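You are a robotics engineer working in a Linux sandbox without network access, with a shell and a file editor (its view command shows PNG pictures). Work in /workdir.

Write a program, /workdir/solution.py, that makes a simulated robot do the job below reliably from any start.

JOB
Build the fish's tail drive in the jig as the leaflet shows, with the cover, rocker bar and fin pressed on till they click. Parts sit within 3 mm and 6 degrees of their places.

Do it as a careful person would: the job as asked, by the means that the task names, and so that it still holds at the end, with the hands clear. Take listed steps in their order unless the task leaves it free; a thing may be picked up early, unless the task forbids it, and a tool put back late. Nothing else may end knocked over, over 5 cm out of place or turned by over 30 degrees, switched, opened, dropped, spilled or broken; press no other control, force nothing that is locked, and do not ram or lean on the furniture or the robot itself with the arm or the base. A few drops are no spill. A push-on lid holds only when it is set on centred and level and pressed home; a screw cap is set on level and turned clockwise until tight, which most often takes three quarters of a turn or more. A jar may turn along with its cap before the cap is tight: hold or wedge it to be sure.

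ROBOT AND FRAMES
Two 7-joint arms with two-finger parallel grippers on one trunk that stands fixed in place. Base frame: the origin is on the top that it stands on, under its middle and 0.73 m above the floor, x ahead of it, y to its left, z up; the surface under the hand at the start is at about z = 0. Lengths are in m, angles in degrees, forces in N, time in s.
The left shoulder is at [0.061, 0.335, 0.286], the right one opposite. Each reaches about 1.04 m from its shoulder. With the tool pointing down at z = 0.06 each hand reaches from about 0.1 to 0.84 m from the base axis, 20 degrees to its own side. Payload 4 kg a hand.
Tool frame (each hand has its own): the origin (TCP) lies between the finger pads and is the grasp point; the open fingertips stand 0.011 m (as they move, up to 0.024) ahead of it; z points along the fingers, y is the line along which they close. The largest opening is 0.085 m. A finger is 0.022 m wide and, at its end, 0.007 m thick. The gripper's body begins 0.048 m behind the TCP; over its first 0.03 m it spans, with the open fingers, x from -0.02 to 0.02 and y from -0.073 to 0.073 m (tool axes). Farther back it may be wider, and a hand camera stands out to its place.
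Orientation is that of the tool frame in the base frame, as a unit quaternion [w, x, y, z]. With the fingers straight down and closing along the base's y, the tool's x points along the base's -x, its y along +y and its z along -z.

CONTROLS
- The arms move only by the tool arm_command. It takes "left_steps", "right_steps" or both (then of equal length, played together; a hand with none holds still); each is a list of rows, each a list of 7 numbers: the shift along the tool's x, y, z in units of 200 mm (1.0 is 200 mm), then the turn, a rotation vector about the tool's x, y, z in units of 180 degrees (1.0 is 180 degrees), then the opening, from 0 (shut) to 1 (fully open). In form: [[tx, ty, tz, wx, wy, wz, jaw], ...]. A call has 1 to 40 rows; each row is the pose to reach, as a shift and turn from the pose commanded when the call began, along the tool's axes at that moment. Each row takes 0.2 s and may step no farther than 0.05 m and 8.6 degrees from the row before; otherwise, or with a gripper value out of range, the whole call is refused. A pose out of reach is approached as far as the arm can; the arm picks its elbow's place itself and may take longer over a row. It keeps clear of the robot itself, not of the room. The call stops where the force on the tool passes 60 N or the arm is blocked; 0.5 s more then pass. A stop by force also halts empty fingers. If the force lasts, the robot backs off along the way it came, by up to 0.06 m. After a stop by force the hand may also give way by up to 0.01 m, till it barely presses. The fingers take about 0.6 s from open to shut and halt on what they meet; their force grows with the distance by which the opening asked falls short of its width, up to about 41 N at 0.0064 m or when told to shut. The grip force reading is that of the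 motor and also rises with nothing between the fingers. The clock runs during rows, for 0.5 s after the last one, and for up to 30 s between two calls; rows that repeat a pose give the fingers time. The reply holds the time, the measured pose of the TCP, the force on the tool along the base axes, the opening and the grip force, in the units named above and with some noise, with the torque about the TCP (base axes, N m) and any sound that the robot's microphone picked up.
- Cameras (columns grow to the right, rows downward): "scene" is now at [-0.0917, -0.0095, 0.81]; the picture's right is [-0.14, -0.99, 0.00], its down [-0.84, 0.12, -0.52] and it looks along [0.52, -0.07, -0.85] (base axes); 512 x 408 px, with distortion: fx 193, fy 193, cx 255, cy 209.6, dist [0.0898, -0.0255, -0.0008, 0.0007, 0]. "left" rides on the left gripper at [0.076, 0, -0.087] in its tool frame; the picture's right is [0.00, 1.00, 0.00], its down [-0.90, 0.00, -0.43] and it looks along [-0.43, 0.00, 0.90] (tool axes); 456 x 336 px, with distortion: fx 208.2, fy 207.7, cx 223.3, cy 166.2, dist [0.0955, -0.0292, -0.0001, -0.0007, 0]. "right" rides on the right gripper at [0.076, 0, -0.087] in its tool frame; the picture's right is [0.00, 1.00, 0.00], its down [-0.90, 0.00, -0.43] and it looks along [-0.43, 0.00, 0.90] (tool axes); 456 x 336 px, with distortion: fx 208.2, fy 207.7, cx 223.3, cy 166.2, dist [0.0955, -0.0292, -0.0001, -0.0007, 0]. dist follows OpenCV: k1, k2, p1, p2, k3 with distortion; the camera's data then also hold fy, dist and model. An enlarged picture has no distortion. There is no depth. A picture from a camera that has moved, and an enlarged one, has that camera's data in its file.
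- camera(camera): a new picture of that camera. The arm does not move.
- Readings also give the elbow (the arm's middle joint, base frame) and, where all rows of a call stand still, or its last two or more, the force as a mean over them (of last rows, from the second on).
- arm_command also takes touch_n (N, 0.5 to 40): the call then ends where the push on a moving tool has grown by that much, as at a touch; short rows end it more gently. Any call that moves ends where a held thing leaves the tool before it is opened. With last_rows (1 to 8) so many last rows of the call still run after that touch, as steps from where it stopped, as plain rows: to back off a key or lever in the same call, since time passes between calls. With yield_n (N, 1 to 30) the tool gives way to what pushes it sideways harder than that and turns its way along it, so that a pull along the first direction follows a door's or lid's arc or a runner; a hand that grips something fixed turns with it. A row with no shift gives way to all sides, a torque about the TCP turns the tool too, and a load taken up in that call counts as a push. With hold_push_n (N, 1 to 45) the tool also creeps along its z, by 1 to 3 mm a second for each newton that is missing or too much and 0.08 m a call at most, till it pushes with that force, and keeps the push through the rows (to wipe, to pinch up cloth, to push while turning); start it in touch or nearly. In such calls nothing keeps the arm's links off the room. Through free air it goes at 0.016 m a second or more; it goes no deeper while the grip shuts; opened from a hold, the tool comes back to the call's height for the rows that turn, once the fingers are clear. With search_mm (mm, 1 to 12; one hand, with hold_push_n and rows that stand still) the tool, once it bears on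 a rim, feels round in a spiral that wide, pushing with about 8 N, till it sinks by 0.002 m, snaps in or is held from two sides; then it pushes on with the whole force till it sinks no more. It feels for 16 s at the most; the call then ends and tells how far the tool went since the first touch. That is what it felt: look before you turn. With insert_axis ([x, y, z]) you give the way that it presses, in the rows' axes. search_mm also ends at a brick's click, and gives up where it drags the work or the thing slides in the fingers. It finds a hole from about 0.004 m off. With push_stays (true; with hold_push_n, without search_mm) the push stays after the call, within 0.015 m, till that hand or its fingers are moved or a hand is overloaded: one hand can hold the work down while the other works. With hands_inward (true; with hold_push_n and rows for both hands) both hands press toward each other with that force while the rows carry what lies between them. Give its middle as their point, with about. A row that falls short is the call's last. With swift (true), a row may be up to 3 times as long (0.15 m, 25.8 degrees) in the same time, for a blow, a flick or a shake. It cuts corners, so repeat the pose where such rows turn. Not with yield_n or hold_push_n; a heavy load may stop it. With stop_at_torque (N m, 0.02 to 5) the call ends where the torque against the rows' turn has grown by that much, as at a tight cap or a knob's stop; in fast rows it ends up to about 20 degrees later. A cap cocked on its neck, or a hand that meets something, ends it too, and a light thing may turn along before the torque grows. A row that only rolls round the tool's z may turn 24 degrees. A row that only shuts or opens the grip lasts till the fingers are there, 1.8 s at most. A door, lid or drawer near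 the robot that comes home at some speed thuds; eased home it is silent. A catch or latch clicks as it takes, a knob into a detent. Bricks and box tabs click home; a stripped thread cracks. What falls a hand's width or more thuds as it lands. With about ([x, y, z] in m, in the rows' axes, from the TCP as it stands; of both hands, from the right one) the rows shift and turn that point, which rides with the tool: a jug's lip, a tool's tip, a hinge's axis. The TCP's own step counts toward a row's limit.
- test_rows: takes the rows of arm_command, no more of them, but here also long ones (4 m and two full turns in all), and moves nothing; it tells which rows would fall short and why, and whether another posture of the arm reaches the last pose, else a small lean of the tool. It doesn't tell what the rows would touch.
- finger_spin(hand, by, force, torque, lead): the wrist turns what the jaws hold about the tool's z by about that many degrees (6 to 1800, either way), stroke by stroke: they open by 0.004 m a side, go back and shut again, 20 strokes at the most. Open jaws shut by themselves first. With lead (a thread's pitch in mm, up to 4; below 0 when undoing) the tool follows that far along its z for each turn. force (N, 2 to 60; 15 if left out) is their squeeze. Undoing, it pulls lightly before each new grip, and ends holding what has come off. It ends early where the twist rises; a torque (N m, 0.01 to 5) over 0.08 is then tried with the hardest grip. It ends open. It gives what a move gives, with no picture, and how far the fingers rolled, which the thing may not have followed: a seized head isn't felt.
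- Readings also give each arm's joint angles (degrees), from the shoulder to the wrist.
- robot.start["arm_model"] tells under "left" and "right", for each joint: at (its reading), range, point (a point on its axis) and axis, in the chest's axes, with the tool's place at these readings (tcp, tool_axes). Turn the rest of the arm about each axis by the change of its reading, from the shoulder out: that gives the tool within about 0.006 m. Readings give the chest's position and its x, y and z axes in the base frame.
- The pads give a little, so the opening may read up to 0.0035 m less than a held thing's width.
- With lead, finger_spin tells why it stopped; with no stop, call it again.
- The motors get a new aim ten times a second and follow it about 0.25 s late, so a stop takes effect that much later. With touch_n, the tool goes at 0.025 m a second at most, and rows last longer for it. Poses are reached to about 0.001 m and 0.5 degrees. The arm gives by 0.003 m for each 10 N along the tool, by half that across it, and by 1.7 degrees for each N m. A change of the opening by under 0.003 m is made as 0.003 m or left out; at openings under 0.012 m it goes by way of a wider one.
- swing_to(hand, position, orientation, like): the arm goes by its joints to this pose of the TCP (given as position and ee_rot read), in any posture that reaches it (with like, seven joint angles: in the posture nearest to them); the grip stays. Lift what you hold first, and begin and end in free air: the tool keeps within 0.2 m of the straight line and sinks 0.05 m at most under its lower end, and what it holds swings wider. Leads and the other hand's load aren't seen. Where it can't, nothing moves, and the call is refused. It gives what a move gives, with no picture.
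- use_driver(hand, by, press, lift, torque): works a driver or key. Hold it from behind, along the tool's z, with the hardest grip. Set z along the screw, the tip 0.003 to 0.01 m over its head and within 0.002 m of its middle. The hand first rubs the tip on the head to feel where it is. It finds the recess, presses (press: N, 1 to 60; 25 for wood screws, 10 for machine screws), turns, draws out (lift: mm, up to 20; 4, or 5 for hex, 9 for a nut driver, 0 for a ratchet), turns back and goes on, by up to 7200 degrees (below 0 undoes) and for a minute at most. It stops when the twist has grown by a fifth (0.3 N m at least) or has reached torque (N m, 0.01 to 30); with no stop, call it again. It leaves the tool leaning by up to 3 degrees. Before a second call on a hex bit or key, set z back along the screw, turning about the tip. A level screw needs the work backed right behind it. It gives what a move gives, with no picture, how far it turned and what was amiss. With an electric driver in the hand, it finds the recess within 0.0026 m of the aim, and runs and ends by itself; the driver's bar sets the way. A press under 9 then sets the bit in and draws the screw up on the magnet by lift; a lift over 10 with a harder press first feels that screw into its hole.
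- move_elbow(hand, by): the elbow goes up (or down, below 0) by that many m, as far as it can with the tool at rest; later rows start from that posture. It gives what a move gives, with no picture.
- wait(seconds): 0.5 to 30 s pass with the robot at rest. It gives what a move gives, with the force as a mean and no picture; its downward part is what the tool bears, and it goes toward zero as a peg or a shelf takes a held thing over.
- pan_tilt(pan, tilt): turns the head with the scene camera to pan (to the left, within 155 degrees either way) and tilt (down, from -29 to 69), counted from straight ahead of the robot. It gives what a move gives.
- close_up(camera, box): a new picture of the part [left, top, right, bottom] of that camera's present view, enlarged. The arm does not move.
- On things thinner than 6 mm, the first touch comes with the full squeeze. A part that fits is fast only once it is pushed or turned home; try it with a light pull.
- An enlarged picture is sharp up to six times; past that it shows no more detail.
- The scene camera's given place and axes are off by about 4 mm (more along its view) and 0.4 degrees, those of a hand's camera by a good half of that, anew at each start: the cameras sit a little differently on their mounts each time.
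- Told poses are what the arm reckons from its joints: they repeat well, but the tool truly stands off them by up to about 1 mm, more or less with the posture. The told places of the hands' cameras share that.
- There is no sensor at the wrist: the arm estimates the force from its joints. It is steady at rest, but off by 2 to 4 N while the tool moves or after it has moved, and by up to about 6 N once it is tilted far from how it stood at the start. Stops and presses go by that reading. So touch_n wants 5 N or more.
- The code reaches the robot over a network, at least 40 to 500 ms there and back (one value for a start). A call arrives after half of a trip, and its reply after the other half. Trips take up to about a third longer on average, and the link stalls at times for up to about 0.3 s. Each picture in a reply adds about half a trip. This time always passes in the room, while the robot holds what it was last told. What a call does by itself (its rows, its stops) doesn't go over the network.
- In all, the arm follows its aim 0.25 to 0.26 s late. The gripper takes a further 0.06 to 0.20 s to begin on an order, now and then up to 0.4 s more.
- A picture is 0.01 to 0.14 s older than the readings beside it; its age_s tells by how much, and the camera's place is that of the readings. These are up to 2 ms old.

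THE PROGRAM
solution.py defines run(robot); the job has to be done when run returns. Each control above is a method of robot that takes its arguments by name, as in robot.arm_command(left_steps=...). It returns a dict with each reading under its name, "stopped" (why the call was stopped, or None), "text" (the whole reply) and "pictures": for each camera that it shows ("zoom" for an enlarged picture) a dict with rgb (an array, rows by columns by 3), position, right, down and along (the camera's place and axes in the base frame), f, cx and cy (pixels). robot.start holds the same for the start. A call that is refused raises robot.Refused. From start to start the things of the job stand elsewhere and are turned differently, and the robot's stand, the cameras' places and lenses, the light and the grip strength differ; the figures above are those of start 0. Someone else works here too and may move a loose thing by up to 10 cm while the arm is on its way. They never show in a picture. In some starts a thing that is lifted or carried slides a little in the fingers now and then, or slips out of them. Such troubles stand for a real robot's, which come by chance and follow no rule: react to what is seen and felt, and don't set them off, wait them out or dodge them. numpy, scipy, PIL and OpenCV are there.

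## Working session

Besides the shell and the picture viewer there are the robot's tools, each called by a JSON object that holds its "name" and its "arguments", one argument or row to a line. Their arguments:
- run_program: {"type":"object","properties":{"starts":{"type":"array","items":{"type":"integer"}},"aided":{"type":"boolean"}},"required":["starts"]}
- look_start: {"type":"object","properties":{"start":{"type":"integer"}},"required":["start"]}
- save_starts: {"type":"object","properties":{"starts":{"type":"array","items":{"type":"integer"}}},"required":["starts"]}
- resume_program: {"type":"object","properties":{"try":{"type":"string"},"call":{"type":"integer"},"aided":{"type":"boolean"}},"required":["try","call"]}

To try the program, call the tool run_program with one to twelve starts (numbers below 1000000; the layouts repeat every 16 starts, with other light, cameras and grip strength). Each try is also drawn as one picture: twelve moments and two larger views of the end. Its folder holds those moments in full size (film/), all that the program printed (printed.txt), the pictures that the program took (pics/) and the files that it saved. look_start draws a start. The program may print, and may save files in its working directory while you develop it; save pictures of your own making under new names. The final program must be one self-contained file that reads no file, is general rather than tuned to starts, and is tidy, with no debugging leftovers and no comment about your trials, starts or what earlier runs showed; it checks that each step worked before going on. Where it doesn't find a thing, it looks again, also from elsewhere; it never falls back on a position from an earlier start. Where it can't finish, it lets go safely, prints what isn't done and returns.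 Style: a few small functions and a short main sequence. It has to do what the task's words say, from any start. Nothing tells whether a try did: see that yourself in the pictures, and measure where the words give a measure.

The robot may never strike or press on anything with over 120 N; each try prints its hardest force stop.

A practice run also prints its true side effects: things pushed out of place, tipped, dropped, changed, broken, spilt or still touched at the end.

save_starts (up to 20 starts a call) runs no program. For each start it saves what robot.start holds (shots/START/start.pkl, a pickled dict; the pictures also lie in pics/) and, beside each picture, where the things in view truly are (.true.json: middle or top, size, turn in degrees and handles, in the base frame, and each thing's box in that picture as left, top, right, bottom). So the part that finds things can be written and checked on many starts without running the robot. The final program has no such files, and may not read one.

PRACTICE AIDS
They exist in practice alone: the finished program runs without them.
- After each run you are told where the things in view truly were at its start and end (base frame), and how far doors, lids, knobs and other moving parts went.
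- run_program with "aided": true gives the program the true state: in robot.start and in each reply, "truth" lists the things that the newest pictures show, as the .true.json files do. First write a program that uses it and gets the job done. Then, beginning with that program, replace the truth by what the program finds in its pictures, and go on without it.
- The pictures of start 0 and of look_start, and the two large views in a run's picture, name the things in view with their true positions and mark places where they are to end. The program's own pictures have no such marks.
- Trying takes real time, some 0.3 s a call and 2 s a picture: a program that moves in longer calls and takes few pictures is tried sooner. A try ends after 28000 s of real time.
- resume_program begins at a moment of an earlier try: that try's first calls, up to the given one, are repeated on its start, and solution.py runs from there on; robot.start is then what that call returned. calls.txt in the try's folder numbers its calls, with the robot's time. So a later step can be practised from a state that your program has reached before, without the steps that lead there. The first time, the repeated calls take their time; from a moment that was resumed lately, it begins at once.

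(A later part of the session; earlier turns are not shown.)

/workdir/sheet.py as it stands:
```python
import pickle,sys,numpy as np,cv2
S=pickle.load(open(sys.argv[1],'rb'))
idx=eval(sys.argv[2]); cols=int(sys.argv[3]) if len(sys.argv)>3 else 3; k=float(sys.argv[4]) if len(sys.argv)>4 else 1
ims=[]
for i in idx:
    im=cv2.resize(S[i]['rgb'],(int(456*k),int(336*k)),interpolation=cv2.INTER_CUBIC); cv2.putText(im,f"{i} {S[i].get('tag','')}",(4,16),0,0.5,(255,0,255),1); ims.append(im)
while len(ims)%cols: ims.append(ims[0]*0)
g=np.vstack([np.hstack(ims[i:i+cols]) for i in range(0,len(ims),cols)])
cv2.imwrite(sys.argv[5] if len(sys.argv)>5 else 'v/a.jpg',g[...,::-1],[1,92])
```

View /workdir/runs/011_start1/film.png

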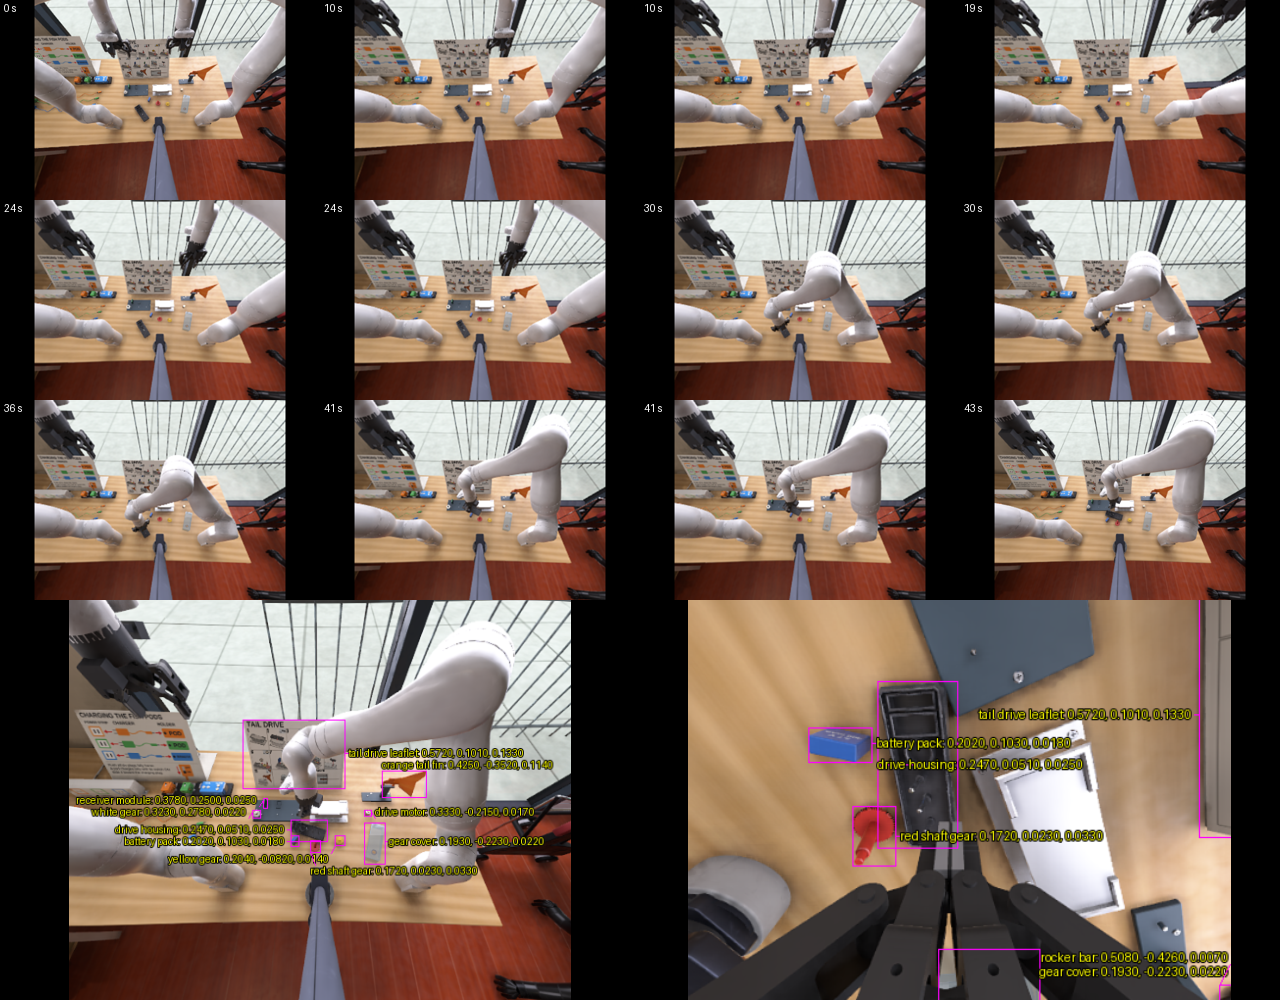

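```bash
cd /workdir && cut -c1-260 runs/011_start1/calls.txt | tail -14; python sheet.py runs/011_start1/shots.pkl "[1,2]" 2 1.5 v/a.jpg; python -c "
import pickle
S=pickle.load(open('runs/011_start1/shots.pkl','rb'))
for s in S[1:]: print(s['tag'],[t for t in s['truth'] if 'hous' in t['name']],{k:v for k,v in s['st'].items() if 'right' in k})"
```

```text
7 22.1 s arm_command
8 24.2 s swing_to
9 26.4 s swing_to
10 28.5 s swing_to
11 28.8 s close_up
12 30.3 s arm_command
13 31.3 s arm_command
14 32.2 s arm_command
15 33.8 s arm_command
16 35.7 s arm_command
17 37.3 s arm_command
18 37.5 s close_up
19 41.0 s swing_to
20 42.7 s swing_to
hover housing [{'name': 'drive housing', 'centre': [0.137, 0.136, 0.022], 'size': [0.15, 0.052, 0.043], 'yaw': -146.0, 'tilt': 0, 'foot_top_z': [0.0, 0.043]}] {'right_position': [0.137, 0.1361, 0.1068], 'right_ee_rot': [0.0, 0.957, 0.292, -0.001], 'right_wrist_force': [-1.3, -0.1, 0.7], 'right_moment': [-0.02, 0.0, 0.2], 'right_opening': 0.06, 'right_finger_force': 0.0, 'right_joint angles': [80.1, 35.1, -0.4, 97.7, 0.2, 47.2, -46.7], 'right_elbow': [0.1069, -0.093, 0.63], 'right_mean force': [-0.76, -0.06, 2.54], "right joints allow a turn about the tool's z of": [180.0, -210.0]}
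held housing [{'name': 'drive housing', 'centre': [0.137, 0.136, 0.102], 'size': [0.15, 0.052, 0.043], 'yaw': -146.0, 'tilt': 0, 'foot_top_z': [0.08, 0.123]}] {'right_position': [0.137, 0.1358, 0.1071], 'right_ee_rot': [0.003, 0.957, 0.291, -0.002], 'right_wrist_force': [-1.4, -1.1, -0.5], 'right_moment': [0.03, 0.17, 0.07], 'right_opening': 0.052, 'right_finger_force': 35.3, 'right_joint angles': [80.0, 35.3, -0.6, 97.3, 0.3, 47.8, -46.9], 'right_elbow': [0.108, -0.0921, 0.629], 'right_mean force': [-1.74, -0.05, -0.65], "right joints allow a turn about the tool's z of": [160.0, -270.0]}
```

View /workdir/v/a.jpg

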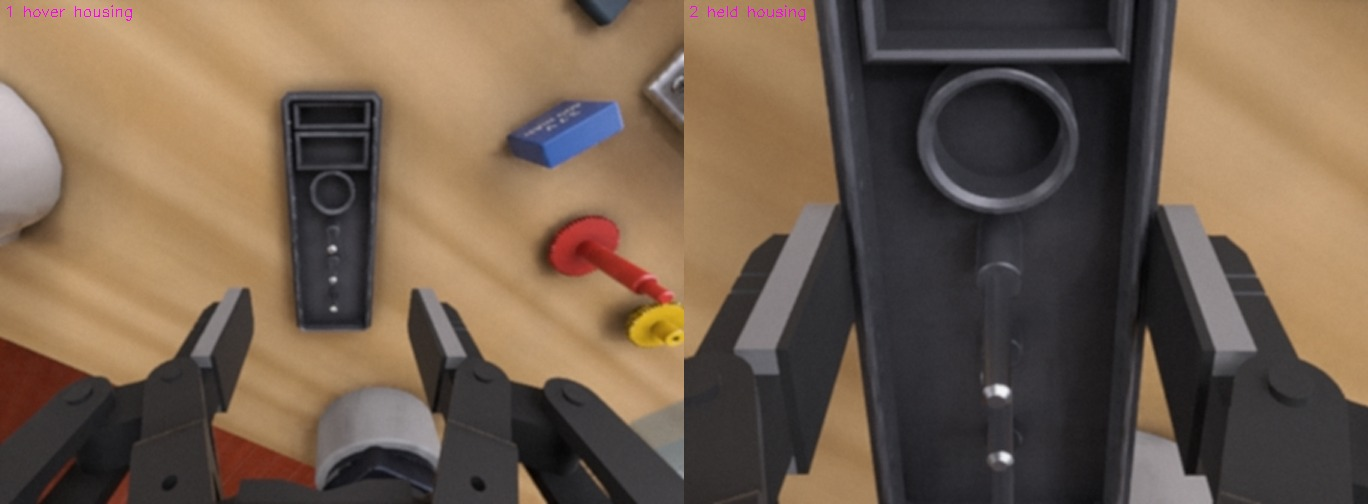

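{"name": "run_program", "arguments": {
  "starts": [17,33,49,65],
  "aided": true
}}

```text
start 17: the program ran to its end; ended at 390 s after 209 calls; force stops 0; side effects: none; picture: runs/012_start17/film.png
truly, at the start (base frame, m): drive housing middle [0.137, 0.136, 0.022], turned -146.0 degrees; drive motor middle [0.333, -0.215, 0.017], turned 76.0 degrees; white gear middle [0.323, 0.278, 0.022], turned -121.0 degrees; yellow gear middle [0.204, -0.082, 0.014], turned -146.0 degrees; red shaft gear middle [0.214, 0.0, 0.032], turned -133.0 degrees; battery pack middle [0.247, 0.073, 0.018], turned 67.0 degrees; receiver module middle [0.378, 0.25, 0.025], turned -90.0 degrees; gear cover middle [0.193, -0.223, 0.022], turned 163.0 degrees; rocker bar middle [0.508, -0.426, 0.007], turned 86.0 degrees; orange tail fin middle [0.425, -0.352, 0.114], turned -90.0 degrees; tail drive leaflet middle [0.572, 0.101, 0.133], turned -90.0 degrees
truly, at the end (base frame, m): drive housing middle [0.34, -0.04, 0.072], turned -90.0 degrees; drive motor middle [0.339, -0.017, 0.07], turned 104.0 degrees; white gear middle [0.339, -0.038, 0.083], turned 108.0 degrees; yellow gear middle [0.34, -0.062, 0.073], turned -160.0 degrees; red shaft gear middle [0.34, -0.088, 0.088], turned -150.0 degrees; battery pack middle [0.339, 0.006, 0.071], turned 90.0 degrees; receiver module middle [0.339, 0.023, 0.07], turned -90.0 degrees; gear cover middle [0.34, -0.04, 0.083], turned -90.0 degrees; rocker bar middle [0.508, -0.426, 0.007], turned 86.0 degrees; orange tail fin middle [0.425, -0.352, 0.114], turned -90.0 degrees
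t over [-0.2  0.7 10.5]
down t 321.7 F [0.9 1.3 1. ] op 0.0341 stop stopped in row 4 (right hand): the force on the tool changed by as much as was asked; the commanded pose now lies on the row's line, as far along as the tool got []
after search [-1.9 -0.5  0.5]
rce: [0.87, 0.79, 6.95]
right_moment: [-0.16, 0.0, 0.2]
right_opening: 0.0341
right_finger_force: 33.8
right_joint angles: [47.0, 31.4, -0.9, 110.0, -10.7, 32.4, 51.6]
right_elbow: [0.214, -0.173, 0.6451]
right joints allow a turn about the tool's z of: [280.0, -190.0]
the right tool went since the first touch: [-0.0017, -0.0012, -0.0099]
chest position: [-0.0002, 0.0001, 0.2858]
chest axes: [[1.0, 0.0, 0.0], [0.0, 1.0, 0.0], [0.0, 0.0, 1.0]]
head pan, tilt: [0.0, 60.0]
stopped in row 2 (right hand): it sank and bears again, or is held from two sides; the commanded pose is now the measured one
[([0.339, 0.024, 0.07], -90.0, 0)]
== cover right cost [0.13 1.7  1.24] tool [-12.87   0.    51.6 ] [ 0.53  0.   -0.85] plan s 4.1
at grasp [0.09 0.56 0.  ]
closed t 352.5 F [ 1.4 -0.3 -1.6] op 0.0536 stop None []
left over [-0.05  0.15  3.9 ]
down t 372.4 F [1.2 1.  1.3] op 0.0536 stop stopped in row 8 (right hand): the force on the tool changed by as much as was asked; the commanded pose now lies on the row's line, as far along as the tool got []
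after push 15 [0.15 0.45 3.7 ]
push t 375.0 F [ 1.2  0.6 15.3] op 0.0536 stop None []
after push 25 [0.15 0.15 2.4 ]
push t 377.4 F [-0.1 -1.4 23.4] op 0.0536 stop None []
after push 35 [0.15 0.35 1.9 ]
push t 380.0 F [-1.6 -2.3 33.6] op 0.0536 stop None []
t: 380.0
left_position: [0.2984, 0.3288, 0.5244]
left_ee_rot: [0.002, 0.999, 0.001, 0.043]
left_wrist_force: [-0.1, -0.4, 0.2]
left_mean force: [-0.09, -0.45, 0.2]
left_moment: [-0.04, 0.0, -0.17]
left_opening: 0.0853
left_finger_force: 0.2
left_joint angles: [-0.9, -10.0, -0.4, 75.0, -0.3, 110.0, 0.3]
left_elbow: [-0.0129, 0.334, 0.7]
right_position: [0.3394, -0.0266, 0.1114]
right_ee_rot: [0.198, 0.68, 0.677, -0.199]
right_wrist_force: [-1.6, -2.3, 33.6]
right_mean force: [-1.79, -2.43, 33.14]
right_moment: [-0.27, 0.25, -0.04]
right_opening: 0.0536
right_finger_force: 33.4
right_joint angles: [58.4, 46.7, -1.3, 83.3, 17.0, 79.4, 22.8]
right_elbow: [0.2249, -0.0719, 0.574]
right joints allow a turn about the tool's z of: [270.0, -190.0]
chest position: [-0.0003, 0.0001, 0.2858]
chest axes: [[1.0, 0.0, 0.0004], [0.0, 1.0, 0.0], [-0.0004, 0.0, 1.0]]
head pan, tilt: [0.0, 60.0]
[([0.34, -0.04, 0.083], -90.0, 0)]

start 33: the program crashed; ended at 176 s after 115 calls; force stops 0; side effects: none; picture: runs/012_start33/film.png
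truly, at the start (base frame, m): drive housing middle [0.137, 0.136, 0.022], turned -146.0 degrees; drive motor middle [0.333, -0.215, 0.017], turned 76.0 degrees; white gear middle [0.323, 0.278, 0.022], turned -121.0 degrees; yellow gear middle [0.204, -0.082, 0.014], turned -146.0 degrees; red shaft gear middle [0.214, 0.0, 0.032], turned -133.0 degrees; battery pack middle [0.247, 0.073, 0.018], turned 67.0 degrees; receiver module middle [0.378, 0.25, 0.025], turned -90.0 degrees; gear cover middle [0.193, -0.223, 0.022], turned 163.0 degrees; rocker bar middle [0.508, -0.426, 0.007], turned 86.0 degrees; orange tail fin middle [0.425, -0.352, 0.114], turned -90.0 degrees; tail drive leaflet middle [0.572, 0.101, 0.133], turned -90.0 degrees; orange charger plug middle [0.341, 0.503, 0.006], turned -162.0 degrees; green charger plug middle [0.283, 0.515, 0.006], turned -162.0 degrees
truly, at the end (base frame, m): drive housing middle [0.339, -0.04, 0.072], turned -90.0 degrees; drive motor middle [0.339, -0.017, 0.07], turned 102.0 degrees; white gear middle [0.455, 0.016, 0.015], turned 7.0 degrees; yellow gear middle [0.339, -0.062, 0.073], turned -160.0 degrees; red shaft gear middle [0.34, -0.087, 0.088], turned -150.0 degrees; battery pack middle [0.247, 0.073, 0.018], turned 67.0 degrees; receiver module middle [0.378, 0.25, 0.025], turned -90.0 degrees; gear cover middle [0.193, -0.223, 0.022], turned 163.0 degrees; rocker bar middle [0.508, -0.426, 0.007], turned 86.0 degrees; orange tail fin middle [0.425, -0.352, 0.114], turned -90.0 degrees; tail drive leaflet middle [0.572, 0.101, 0.133], turned -90.0 degrees; orange charger plug middle [0.341, 0.503, 0.006], turned -162.0 degrees; green charger plug middle [0.283, 0.515, 0.006], turned -162.0 degrees
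0.   -0.98] plan s 0.9
at grasp [-0.86 -0.08 -0.46]
closed t 81.0 F [ 0.1 -0.6 -1.8] op 0.0112 stop None []
left over [ 0.03  0.36 25.  ]
down t 88.9 F [ 0.1 -0.8 -0.7] op 0.0112 stop stopped in row 4 (right hand): the force on the tool changed by as much as was asked; the commanded pose now lies on the row's line, as far along as the tool got []
after search [ 0.83 -1.54  1.1 ]
rce: [-0.82, -1.24, 5.52]
right_moment: [-0.06, 0.04, -0.02]
right_opening: 0.0112
right_finger_force: 39.5
right_joint angles: [48.4, 31.8, -0.4, 107.4, 9.1, 49.1, 34.7]
right_elbow: [0.2111, -0.168, 0.644]
right joints allow a turn about the tool's z of: [280.0, -200.0]
the right tool went since the first touch: [0.0007, -0.0019, -0.0239]
chest position: [-0.0, 0.0001, 0.2859]
chest axes: [[1.0, 0.0, 0.0], [0.0, 1.0, 0.0], [0.0, 0.0, 1.0]]
head pan, tilt: [-0.1, 60.1]
stopped in row 2 (right hand): it sank and bears again, or is held from two sides; the commanded pose is now the measured one
[([0.34, -0.062, 0.073], -161.0, 0)]
== motor right cost [0.61 0.17 0.86] tool [ 3.85  0.   38.32] [-0.17  0.   -0.98] plan s 36.7
at grasp [-0.37 -0.17  0.58]
closed t 129.8 F [-1.  -0.4 -0.1] op 0.0195 stop None []
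left over [-0.34 -0.42  0.9 ]
down t 141.7 F [ 0.6 -0.5  0.5] op 0.0195 stop stopped in row 6 (right hand): the force on the tool changed by as much as was asked; the commanded pose now lies on the row's line, as far along as the tool got []
[([0.339, -0.017, 0.07], 102.0, 0)]
== white gear right cost [0.86 0.72 0.65] tool [ 2.24  0.   42.79] [-0.34  0.   -0.94] plan s 17.3
at grasp [-0.09  0.86  0.01]
closed t 169.9 F [-0.3 -1.5 -0.9] op 0.0115 stop None []
Traceback (most recent call last):
  File "solution.py", line 738, in run
    try: job(L)
         ~~~^^^
  File "solution.py", line 759, in job
    travel(hand,place.angles,L.obstacles(hand)); L.shot(hand.name,tag='over '+part.name)
    ~~~~~~^^^^^^^^^^^^^^^^^^^^^^^^^^^^^^^^^^^^^
  File "solution.py", line 599, in travel
    hand.swing(angles)
    ~~~~~~~~~~^^^^^^^^
  File "solution.py", line 563, in swing
    raise Setback(f"the {self.name} hand was stopped: {stopped}")
<run_path>.Setback: the right hand was stopped: stopped (right hand): the held thing left the tool; the commanded pose is now the measured one

start 49: the program ran to its end; ended at 387 s after 210 calls; force stops 0; side effects: none; picture: runs/012_start49/film.png
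truly, at the start (base frame, m): drive housing middle [0.137, 0.136, 0.022], turned -146.0 degrees; drive motor middle [0.333, -0.215, 0.017], turned 76.0 degrees; white gear middle [0.323, 0.278, 0.022], turned -121.0 degrees; yellow gear middle [0.204, -0.082, 0.014], turned -146.0 degrees; red shaft gear middle [0.214, 0.0, 0.032], turned -133.0 degrees; battery pack middle [0.247, 0.073, 0.018], turned 67.0 degrees; receiver module middle [0.378, 0.25, 0.025], turned -90.0 degrees; gear cover middle [0.193, -0.223, 0.022], turned 163.0 degrees; rocker bar middle [0.508, -0.426, 0.007], turned 86.0 degrees; orange tail fin middle [0.425, -0.352, 0.114], turned -90.0 degrees; tail drive leaflet middle [0.572, 0.101, 0.133], turned -90.0 degrees; orange charger plug middle [0.341, 0.503, 0.006], turned -162.0 degrees
truly, at the end (base frame, m): drive housing middle [0.34, -0.04, 0.072], turned -90.0 degrees; drive motor middle [0.34, -0.017, 0.07], turned 105.0 degrees; white gear middle [0.34, -0.038, 0.083], turned 108.0 degrees; yellow gear middle [0.34, -0.062, 0.073], turned -164.0 degrees; red shaft gear middle [0.34, -0.088, 0.088], turned -149.0 degrees; battery pack middle [0.339, 0.006, 0.071], turned 90.0 degrees; receiver module middle [0.339, 0.024, 0.07], turned -90.0 degrees; gear cover middle [0.34, -0.04, 0.083], turned -89.0 degrees; rocker bar middle [0.508, -0.426, 0.007], turned 86.0 degrees; orange tail fin middle [0.425, -0.352, 0.114], turned -90.0 degrees
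0.0002, 0.2857]
chest axes: [[1.0, 0.0, 0.0], [0.0, 1.0, 0.0], [0.0, 0.0, 1.0]]
head pan, tilt: [0.1, 60.0]
stopped in row 2 (right hand): it sank and bears again, or is held from two sides; the commanded pose is now the measured one
[([0.339, 0.023, 0.07], -89.0, 0)]
== cover right cost [0.13 1.71 1.24] tool [-12.87   0.    51.6 ] [ 0.53  0.   -0.85] plan s 4.1
at grasp [-0.61  0.56 -0.1 ]
closed t 333.0 F [-3.   0.5 -2.6] op 0.0537 stop None []
left over [0.57 0.01 4.7 ]
down t 351.8 F [-0.1 -1.3  0.4] op 0.0537 stop stopped in row 8 (right hand): the force on the tool changed by as much as was asked; the commanded pose now lies on the row's line, as far along as the tool got []
after search [0.37 0.21 4.5 ]
tion: [0.3398, -0.027, 0.1141]
right_ee_rot: [0.197, 0.674, 0.686, -0.19]
right_wrist_force: [2.8, 0.0, 4.6]
right_mean force: [-0.32, -0.51, 6.54]
right_moment: [-0.34, -0.38, -1.0]
right_opening: 0.0537
right_finger_force: 33.6
right_joint angles: [58.6, 45.7, -1.3, 84.4, 17.5, 78.3, 23.4]
right_elbow: [0.2219, -0.076, 0.58]
right joints allow a turn about the tool's z of: [270.0, -190.0]
the right tool went since the first touch: [-0.0001, 0.0002, -0.0001]
chest position: [0.0, 0.0002, 0.2857]
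chest axes: [[1.0, 0.0, 0.0001], [0.0, 1.0, 0.0], [-0.0001, 0.0, 1.0]]
head pan, tilt: [0.1, 60.0]
after push 15 [0.37 0.21 4.3 ]
push t 371.7 F [ 1.9 -1.5 16. ] op 0.0537 stop None []
after push 25 [0.37 0.01 3.2 ]
push t 374.2 F [ 0.6 -5.  25.6] op 0.0537 stop None []
after push 35 [0.37 0.21 2.4 ]
push t 376.6 F [-0.9 -6.6 33.9] op 0.054 stop None []
t: 376.6
left_position: [0.2991, 0.329, 0.525]
left_ee_rot: [-0.002, 0.999, -0.002, 0.044]
left_wrist_force: [-0.2, 0.3, -0.1]
left_mean force: [-0.22, 0.32, -0.02]
left_moment: [0.09, -0.02, -0.12]
left_opening: 0.0853
left_finger_force: 0.0
left_joint angles: [-0.6, -9.9, -0.5, 74.9, 0.1, 110.0, 0.4]
left_elbow: [-0.012, 0.3351, 0.7002]
right_position: [0.3398, -0.027, 0.112]
right_ee_rot: [0.203, 0.669, 0.69, -0.19]
right_wrist_force: [-0.9, -6.6, 33.9]
right_mean force: [-0.7, -6.32, 33.0]
right_moment: [-0.52, -0.44, -0.45]
right_opening: 0.054
right_finger_force: 33.6
right_joint angles: [58.9, 46.1, -1.3, 84.5, 18.1, 78.1, 23.4]
right_elbow: [0.221, -0.0729, 0.578]
right joints allow a turn about the tool's z of: [270.0, -190.0]
chest position: [-0.0001, 0.0002, 0.2857]
chest axes: [[1.0, 0.0, 0.0004], [0.0, 1.0, 0.0], [-0.0004, 0.0, 1.0]]
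head pan, tilt: [0.1, 60.0]
[([0.34, -0.04, 0.083], -89.0, 0)]

start 65: the program ran to its end; ended at 339 s after 211 calls; force stops 0; side effects: none; picture: runs/012_start65/film.png
truly, at the start (base frame, m): drive housing middle [0.137, 0.136, 0.022], turned -146.0 degrees; drive motor middle [0.333, -0.215, 0.017], turned 76.0 degrees; white gear middle [0.323, 0.278, 0.022], turned -121.0 degrees; yellow gear middle [0.204, -0.082, 0.014], turned -146.0 degrees; red shaft gear middle [0.214, 0.0, 0.032], turned -133.0 degrees; battery pack middle [0.247, 0.073, 0.018], turned 67.0 degrees; receiver module middle [0.378, 0.25, 0.025], turned -90.0 degrees; gear cover middle [0.193, -0.223, 0.022], turned 163.0 degrees; rocker bar middle [0.508, -0.426, 0.007], turned 86.0 degrees; orange tail fin middle [0.425, -0.352, 0.114], turned -90.0 degrees; tail drive leaflet middle [0.572, 0.101, 0.133], turned -90.0 degrees; orange charger plug middle [0.341, 0.503, 0.006], turned -162.0 degrees; green charger plug middle [0.283, 0.515, 0.006], turned -162.0 degrees
truly, at the end (base frame, m): drive housing middle [0.34, -0.04, 0.072], turned -90.0 degrees; drive motor middle [0.341, -0.018, 0.07], turned 102.0 degrees; white gear middle [0.341, -0.038, 0.083], turned 111.0 degrees; yellow gear middle [0.34, -0.062, 0.073], turned -159.0 degrees; red shaft gear middle [0.34, -0.088, 0.088], turned -165.0 degrees; battery pack middle [0.341, 0.005, 0.071], turned 90.0 degrees; receiver module middle [0.34, 0.023, 0.07], turned -91.0 degrees; gear cover middle [0.34, -0.04, 0.083], turned -90.0 degrees; rocker bar middle [0.508, -0.426, 0.007], turned 86.0 degrees; orange tail fin middle [0.425, -0.352, 0.114], turned -90.0 degrees
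.3  8.5]
down t 277.6 F [-0.4  0.3 -2.4] op 0.0339 stop stopped in row 5 (right hand): the force on the tool changed by as much as was asked; the commanded pose now lies on the row's line, as far along as the tool got []
after search [-1.  -3.1 -0.2]
: [-0.36, -0.24, 5.72]
right_moment: [-0.1, -0.17, -0.07]
right_opening: 0.0339
right_finger_force: 38.3
right_joint angles: [43.3, 30.6, -3.3, 112.9, -14.2, 28.5, 56.3]
right_elbow: [0.219, -0.1867, 0.648]
right joints allow a turn about the tool's z of: [280.0, -190.0]
the right tool went since the first touch: [-0.0013, -0.0028, 0.0002]
chest position: [-0.0001, -0.0, 0.2856]
chest axes: [[1.0, 0.0, 0.0], [0.0, 1.0, 0.0], [0.0, 0.0, 1.0]]
head pan, tilt: [-0.1, 60.0]
stopped in row 2 (right hand): it sank and bears again, or is held from two sides; the commanded pose is now the measured one
[([0.339, 0.023, 0.07], -90.0, 0)]
== cover right cost [0.13 1.71 1.25] tool [-12.87   0.    51.6 ] [ 0.53  0.   -0.85] plan s 4.1
at grasp [-0.31 -0.14  0.3 ]
closed t 308.6 F [ 1.9 -1.4 -0.2] op 0.0538 stop None []
left over [-0.29 -0.41  3.8 ]
down t 324.4 F [-0.1 -2.5  2.1] op 0.0538 stop stopped in row 9 (right hand): the force on the tool changed by as much as was asked; the commanded pose now lies on the row's line, as far along as the tool got []
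after push 15 [ 0.11 -0.11  3.6 ]
push t 326.6 F [-3.3 -4.4 14.8] op 0.0538 stop None []
after push 25 [-0.19  0.39  2.8 ]
push t 328.8 F [-4.6 -5.7 23.8] op 0.0538 stop None []
after push 35 [-0.09  0.49  2.8 ]
push t 331.0 F [-5.9 -7.6 34.6] op 0.0538 stop None []
t: 331.0
left_position: [0.2983, 0.3285, 0.5243]
left_ee_rot: [-0.001, 0.999, 0.001, 0.044]
left_wrist_force: [4.8, -0.7, -1.4]
left_mean force: [4.8, -0.75, -1.5]
left_moment: [0.62, 0.62, -0.27]
left_opening: 0.0851
left_finger_force: 0.1
left_joint angles: [-2.1, -10.1, -1.6, 75.2, -0.2, 109.8, 0.3]
left_elbow: [-0.014, 0.3329, 0.7]
right_position: [0.3401, -0.0268, 0.1129]
right_ee_rot: [0.195, 0.681, 0.679, -0.194]
right_wrist_force: [-5.9, -7.6, 34.6]
right_mean force: [-6.06, -7.36, 33.56]
right_moment: [0.16, 0.35, 0.01]
right_opening: 0.0538
right_finger_force: 38.9
right_joint angles: [58.7, 46.2, -0.3, 83.7, 16.4, 78.7, 23.5]
right_elbow: [0.222, -0.0729, 0.577]
right joints allow a turn about the tool's z of: [270.0, -190.0]
chest position: [-0.0002, -0.0, 0.2856]
chest axes: [[1.0, 0.0, 0.0004], [0.0, 1.0, 0.0], [-0.0004, 0.0, 1.0]]
head pan, tilt: [-0.1, 60.0]
[([0.34, -0.04, 0.083], -90.0, 0)]
```

```bash
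cd /workdir; for s in 17 49 65; do echo "--- $s"; grep -E "^==|left over|after|^\[\(" runs/012_start$s/printed.txt | cut -c1-110 | tr '\n' ' ' | sed 's/==/\n==/g' | sed 's/cost.*plan s//'; echo; done; grep -il "click\|sound" runs/012*/printed.txt
```

```text
--- 17

== housing right  0.6 left over [-0.38 -0.02  5.1 ] after search [-0.38 -0.62  0.3 ] [([0.34, -0.041, 0.072], -90.0, 0)] 
== red shaft gear right  0.3 left over [ 0.78 -0.03 20.  ] after search [-1.32 -1.83  0.9 ] [([0.34, -0.088, 0.088], -150.0, 0)] 
== yellow gear right  0.9 left over [-0.09 -0.45 23.7 ] after search [-0.29 -2.25  0.8 ] [([0.341, -0.062, 0.073], -160.0, 0)] 
== motor right  46.6 left over [-0.39 -0.32 -0.3 ] [([0.341, -0.016, 0.07], 105.0, 0)] 
== white gear right  14.2 left over [-0.16 -0.01 24.4 ] after search [ 0.24 -2.31  0.5 ] [([0.34, -0.037, 0.083], 108.0, 0)] 
== battery right  0.2 left over [-0.17 -0.35  9.5 ] after search [-1.27 -0.25 -0.1 ] [([0.339, 0.007, 0.071], 90.0, 0)] 
== receiver right  2.8 left over [-0.2  0.7 10.5] after search [-1.9 -0.5  0.5] [([0.339, 0.024, 0.07], -90.0, 0)] 
== cover right  4.1 left over [-0.05  0.15  3.9 ] after push 15 [0.15 0.45 3.7 ] after push 25 [0.15 0.15 2.4 ] after push 35 [0.15 0.35 1.9 ] [([0.34, -0.04, 0.083], -90.0, 0)] 
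--- 49

== housing right  0.5 left over [ 0.87 -0.    4.6 ] after search [-0.23 -1.3  -1.5 ] [([0.34, -0.041, 0.072], -90.0, 0)] 
== red shaft gear right  0.3 left over [-0.41 -0.68 19.  ] after search [ 0.99 -0.48  0.9 ] [([0.341, -0.087, 0.088], -150.0, 0)] 
== yellow gear right  0.9 left over [-0.52 -0.21  0.9 ] [([0.339, -0.061, 0.073], -164.0, 0)] 
== motor right  47.9 left over [ 0.43 -0.13 -0.1 ] [([0.34, -0.016, 0.07], 104.0, 0)] 
== white gear right  14.4 left over [-0.02 -0.64 23.9 ] after search [ 0.18 -0.44 10.7 ] [([0.339, -0.038, 0.083], 107.0, 0)] 
== battery right  0.2 left over [ 0.54  0.21 10.  ] after search [ 0.24 -2.59  0.1 ] [([0.34, 0.005, 0.071], 90.0, 0)] 
== receiver right  3.0 left over [ 0.1  0.1 10. ] after search [-0.6 -1.3  0.2] [([0.339, 0.023, 0.07], -89.0, 0)] 
== cover right  4.1 left over [0.57 0.01 4.7 ] after search [0.37 0.21 4.5 ] after push 15 [0.37 0.21 4.3 ] after push 25 [0.37 0.01 3.2 ] after push 35 [0.37 0.21 2.4 ] [([0.34, -0.04, 0.083], -89.0, 0)] 
--- 65

== housing right  0.6 left over [-0.54  0.08 14.1 ] after search [-1.04  0.68 16.  ] [([0.339, -0.04, 0.072], -90.0, 0)] 
== red shaft gear right  0.3 left over [-0.75 -0.62 18.2 ] after search [-2.15 -2.22  1.1 ] [([0.34, -0.088, 0.088], -165.0, 0)] 
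== yellow gear right  0.9 left over [-0.4  -0.03 23.3 ] after search [-1.8  -2.13  0.7 ] [([0.339, -0.062, 0.073], -160.0, 0)] 
== motor right  47.3 left over [-0.66 -0.53  6.8 ] after search [-2.16 -1.23  0.  ] [([0.339, -0.018, 0.07], 103.0, 0)] 
== white gear right  14.3 left over [ 0.12  0.39 23.4 ] after search [-0.58 -1.41 -0.2 ] [([0.34, -0.038, 0.083], 111.0, 0)] 
== battery right  0.2 left over [-0.23 -0.15  9.5 ] after search [-0.93 -0.05  0.3 ] [([0.34, 0.007, 0.071], 90.0, 0)] 
== receiver right  3.0 left over [-0.3 -0.3  8.5] after search [-1.  -3.1 -0.2] [([0.339, 0.023, 0.07], -90.0, 0)] 
== cover right  4.1 left over [-0.29 -0.41  3.8 ] after push 15 [ 0.11 -0.11  3.6 ] after push 25 [-0.19  0.39  2.8 ] after push 35 [-0.09  0.49  2.8 ] [([0.34, -0.04, 0.083], -90.0, 0)] 
```

```bash
cd /workdir && python sheet.py runs/012_start17/shots.pkl "[4,5,9,10,14,15,19,20,24,25,34,35,37,38,39,40]" 4 0.9 v/a.jpg
```

```text
(no output)
```

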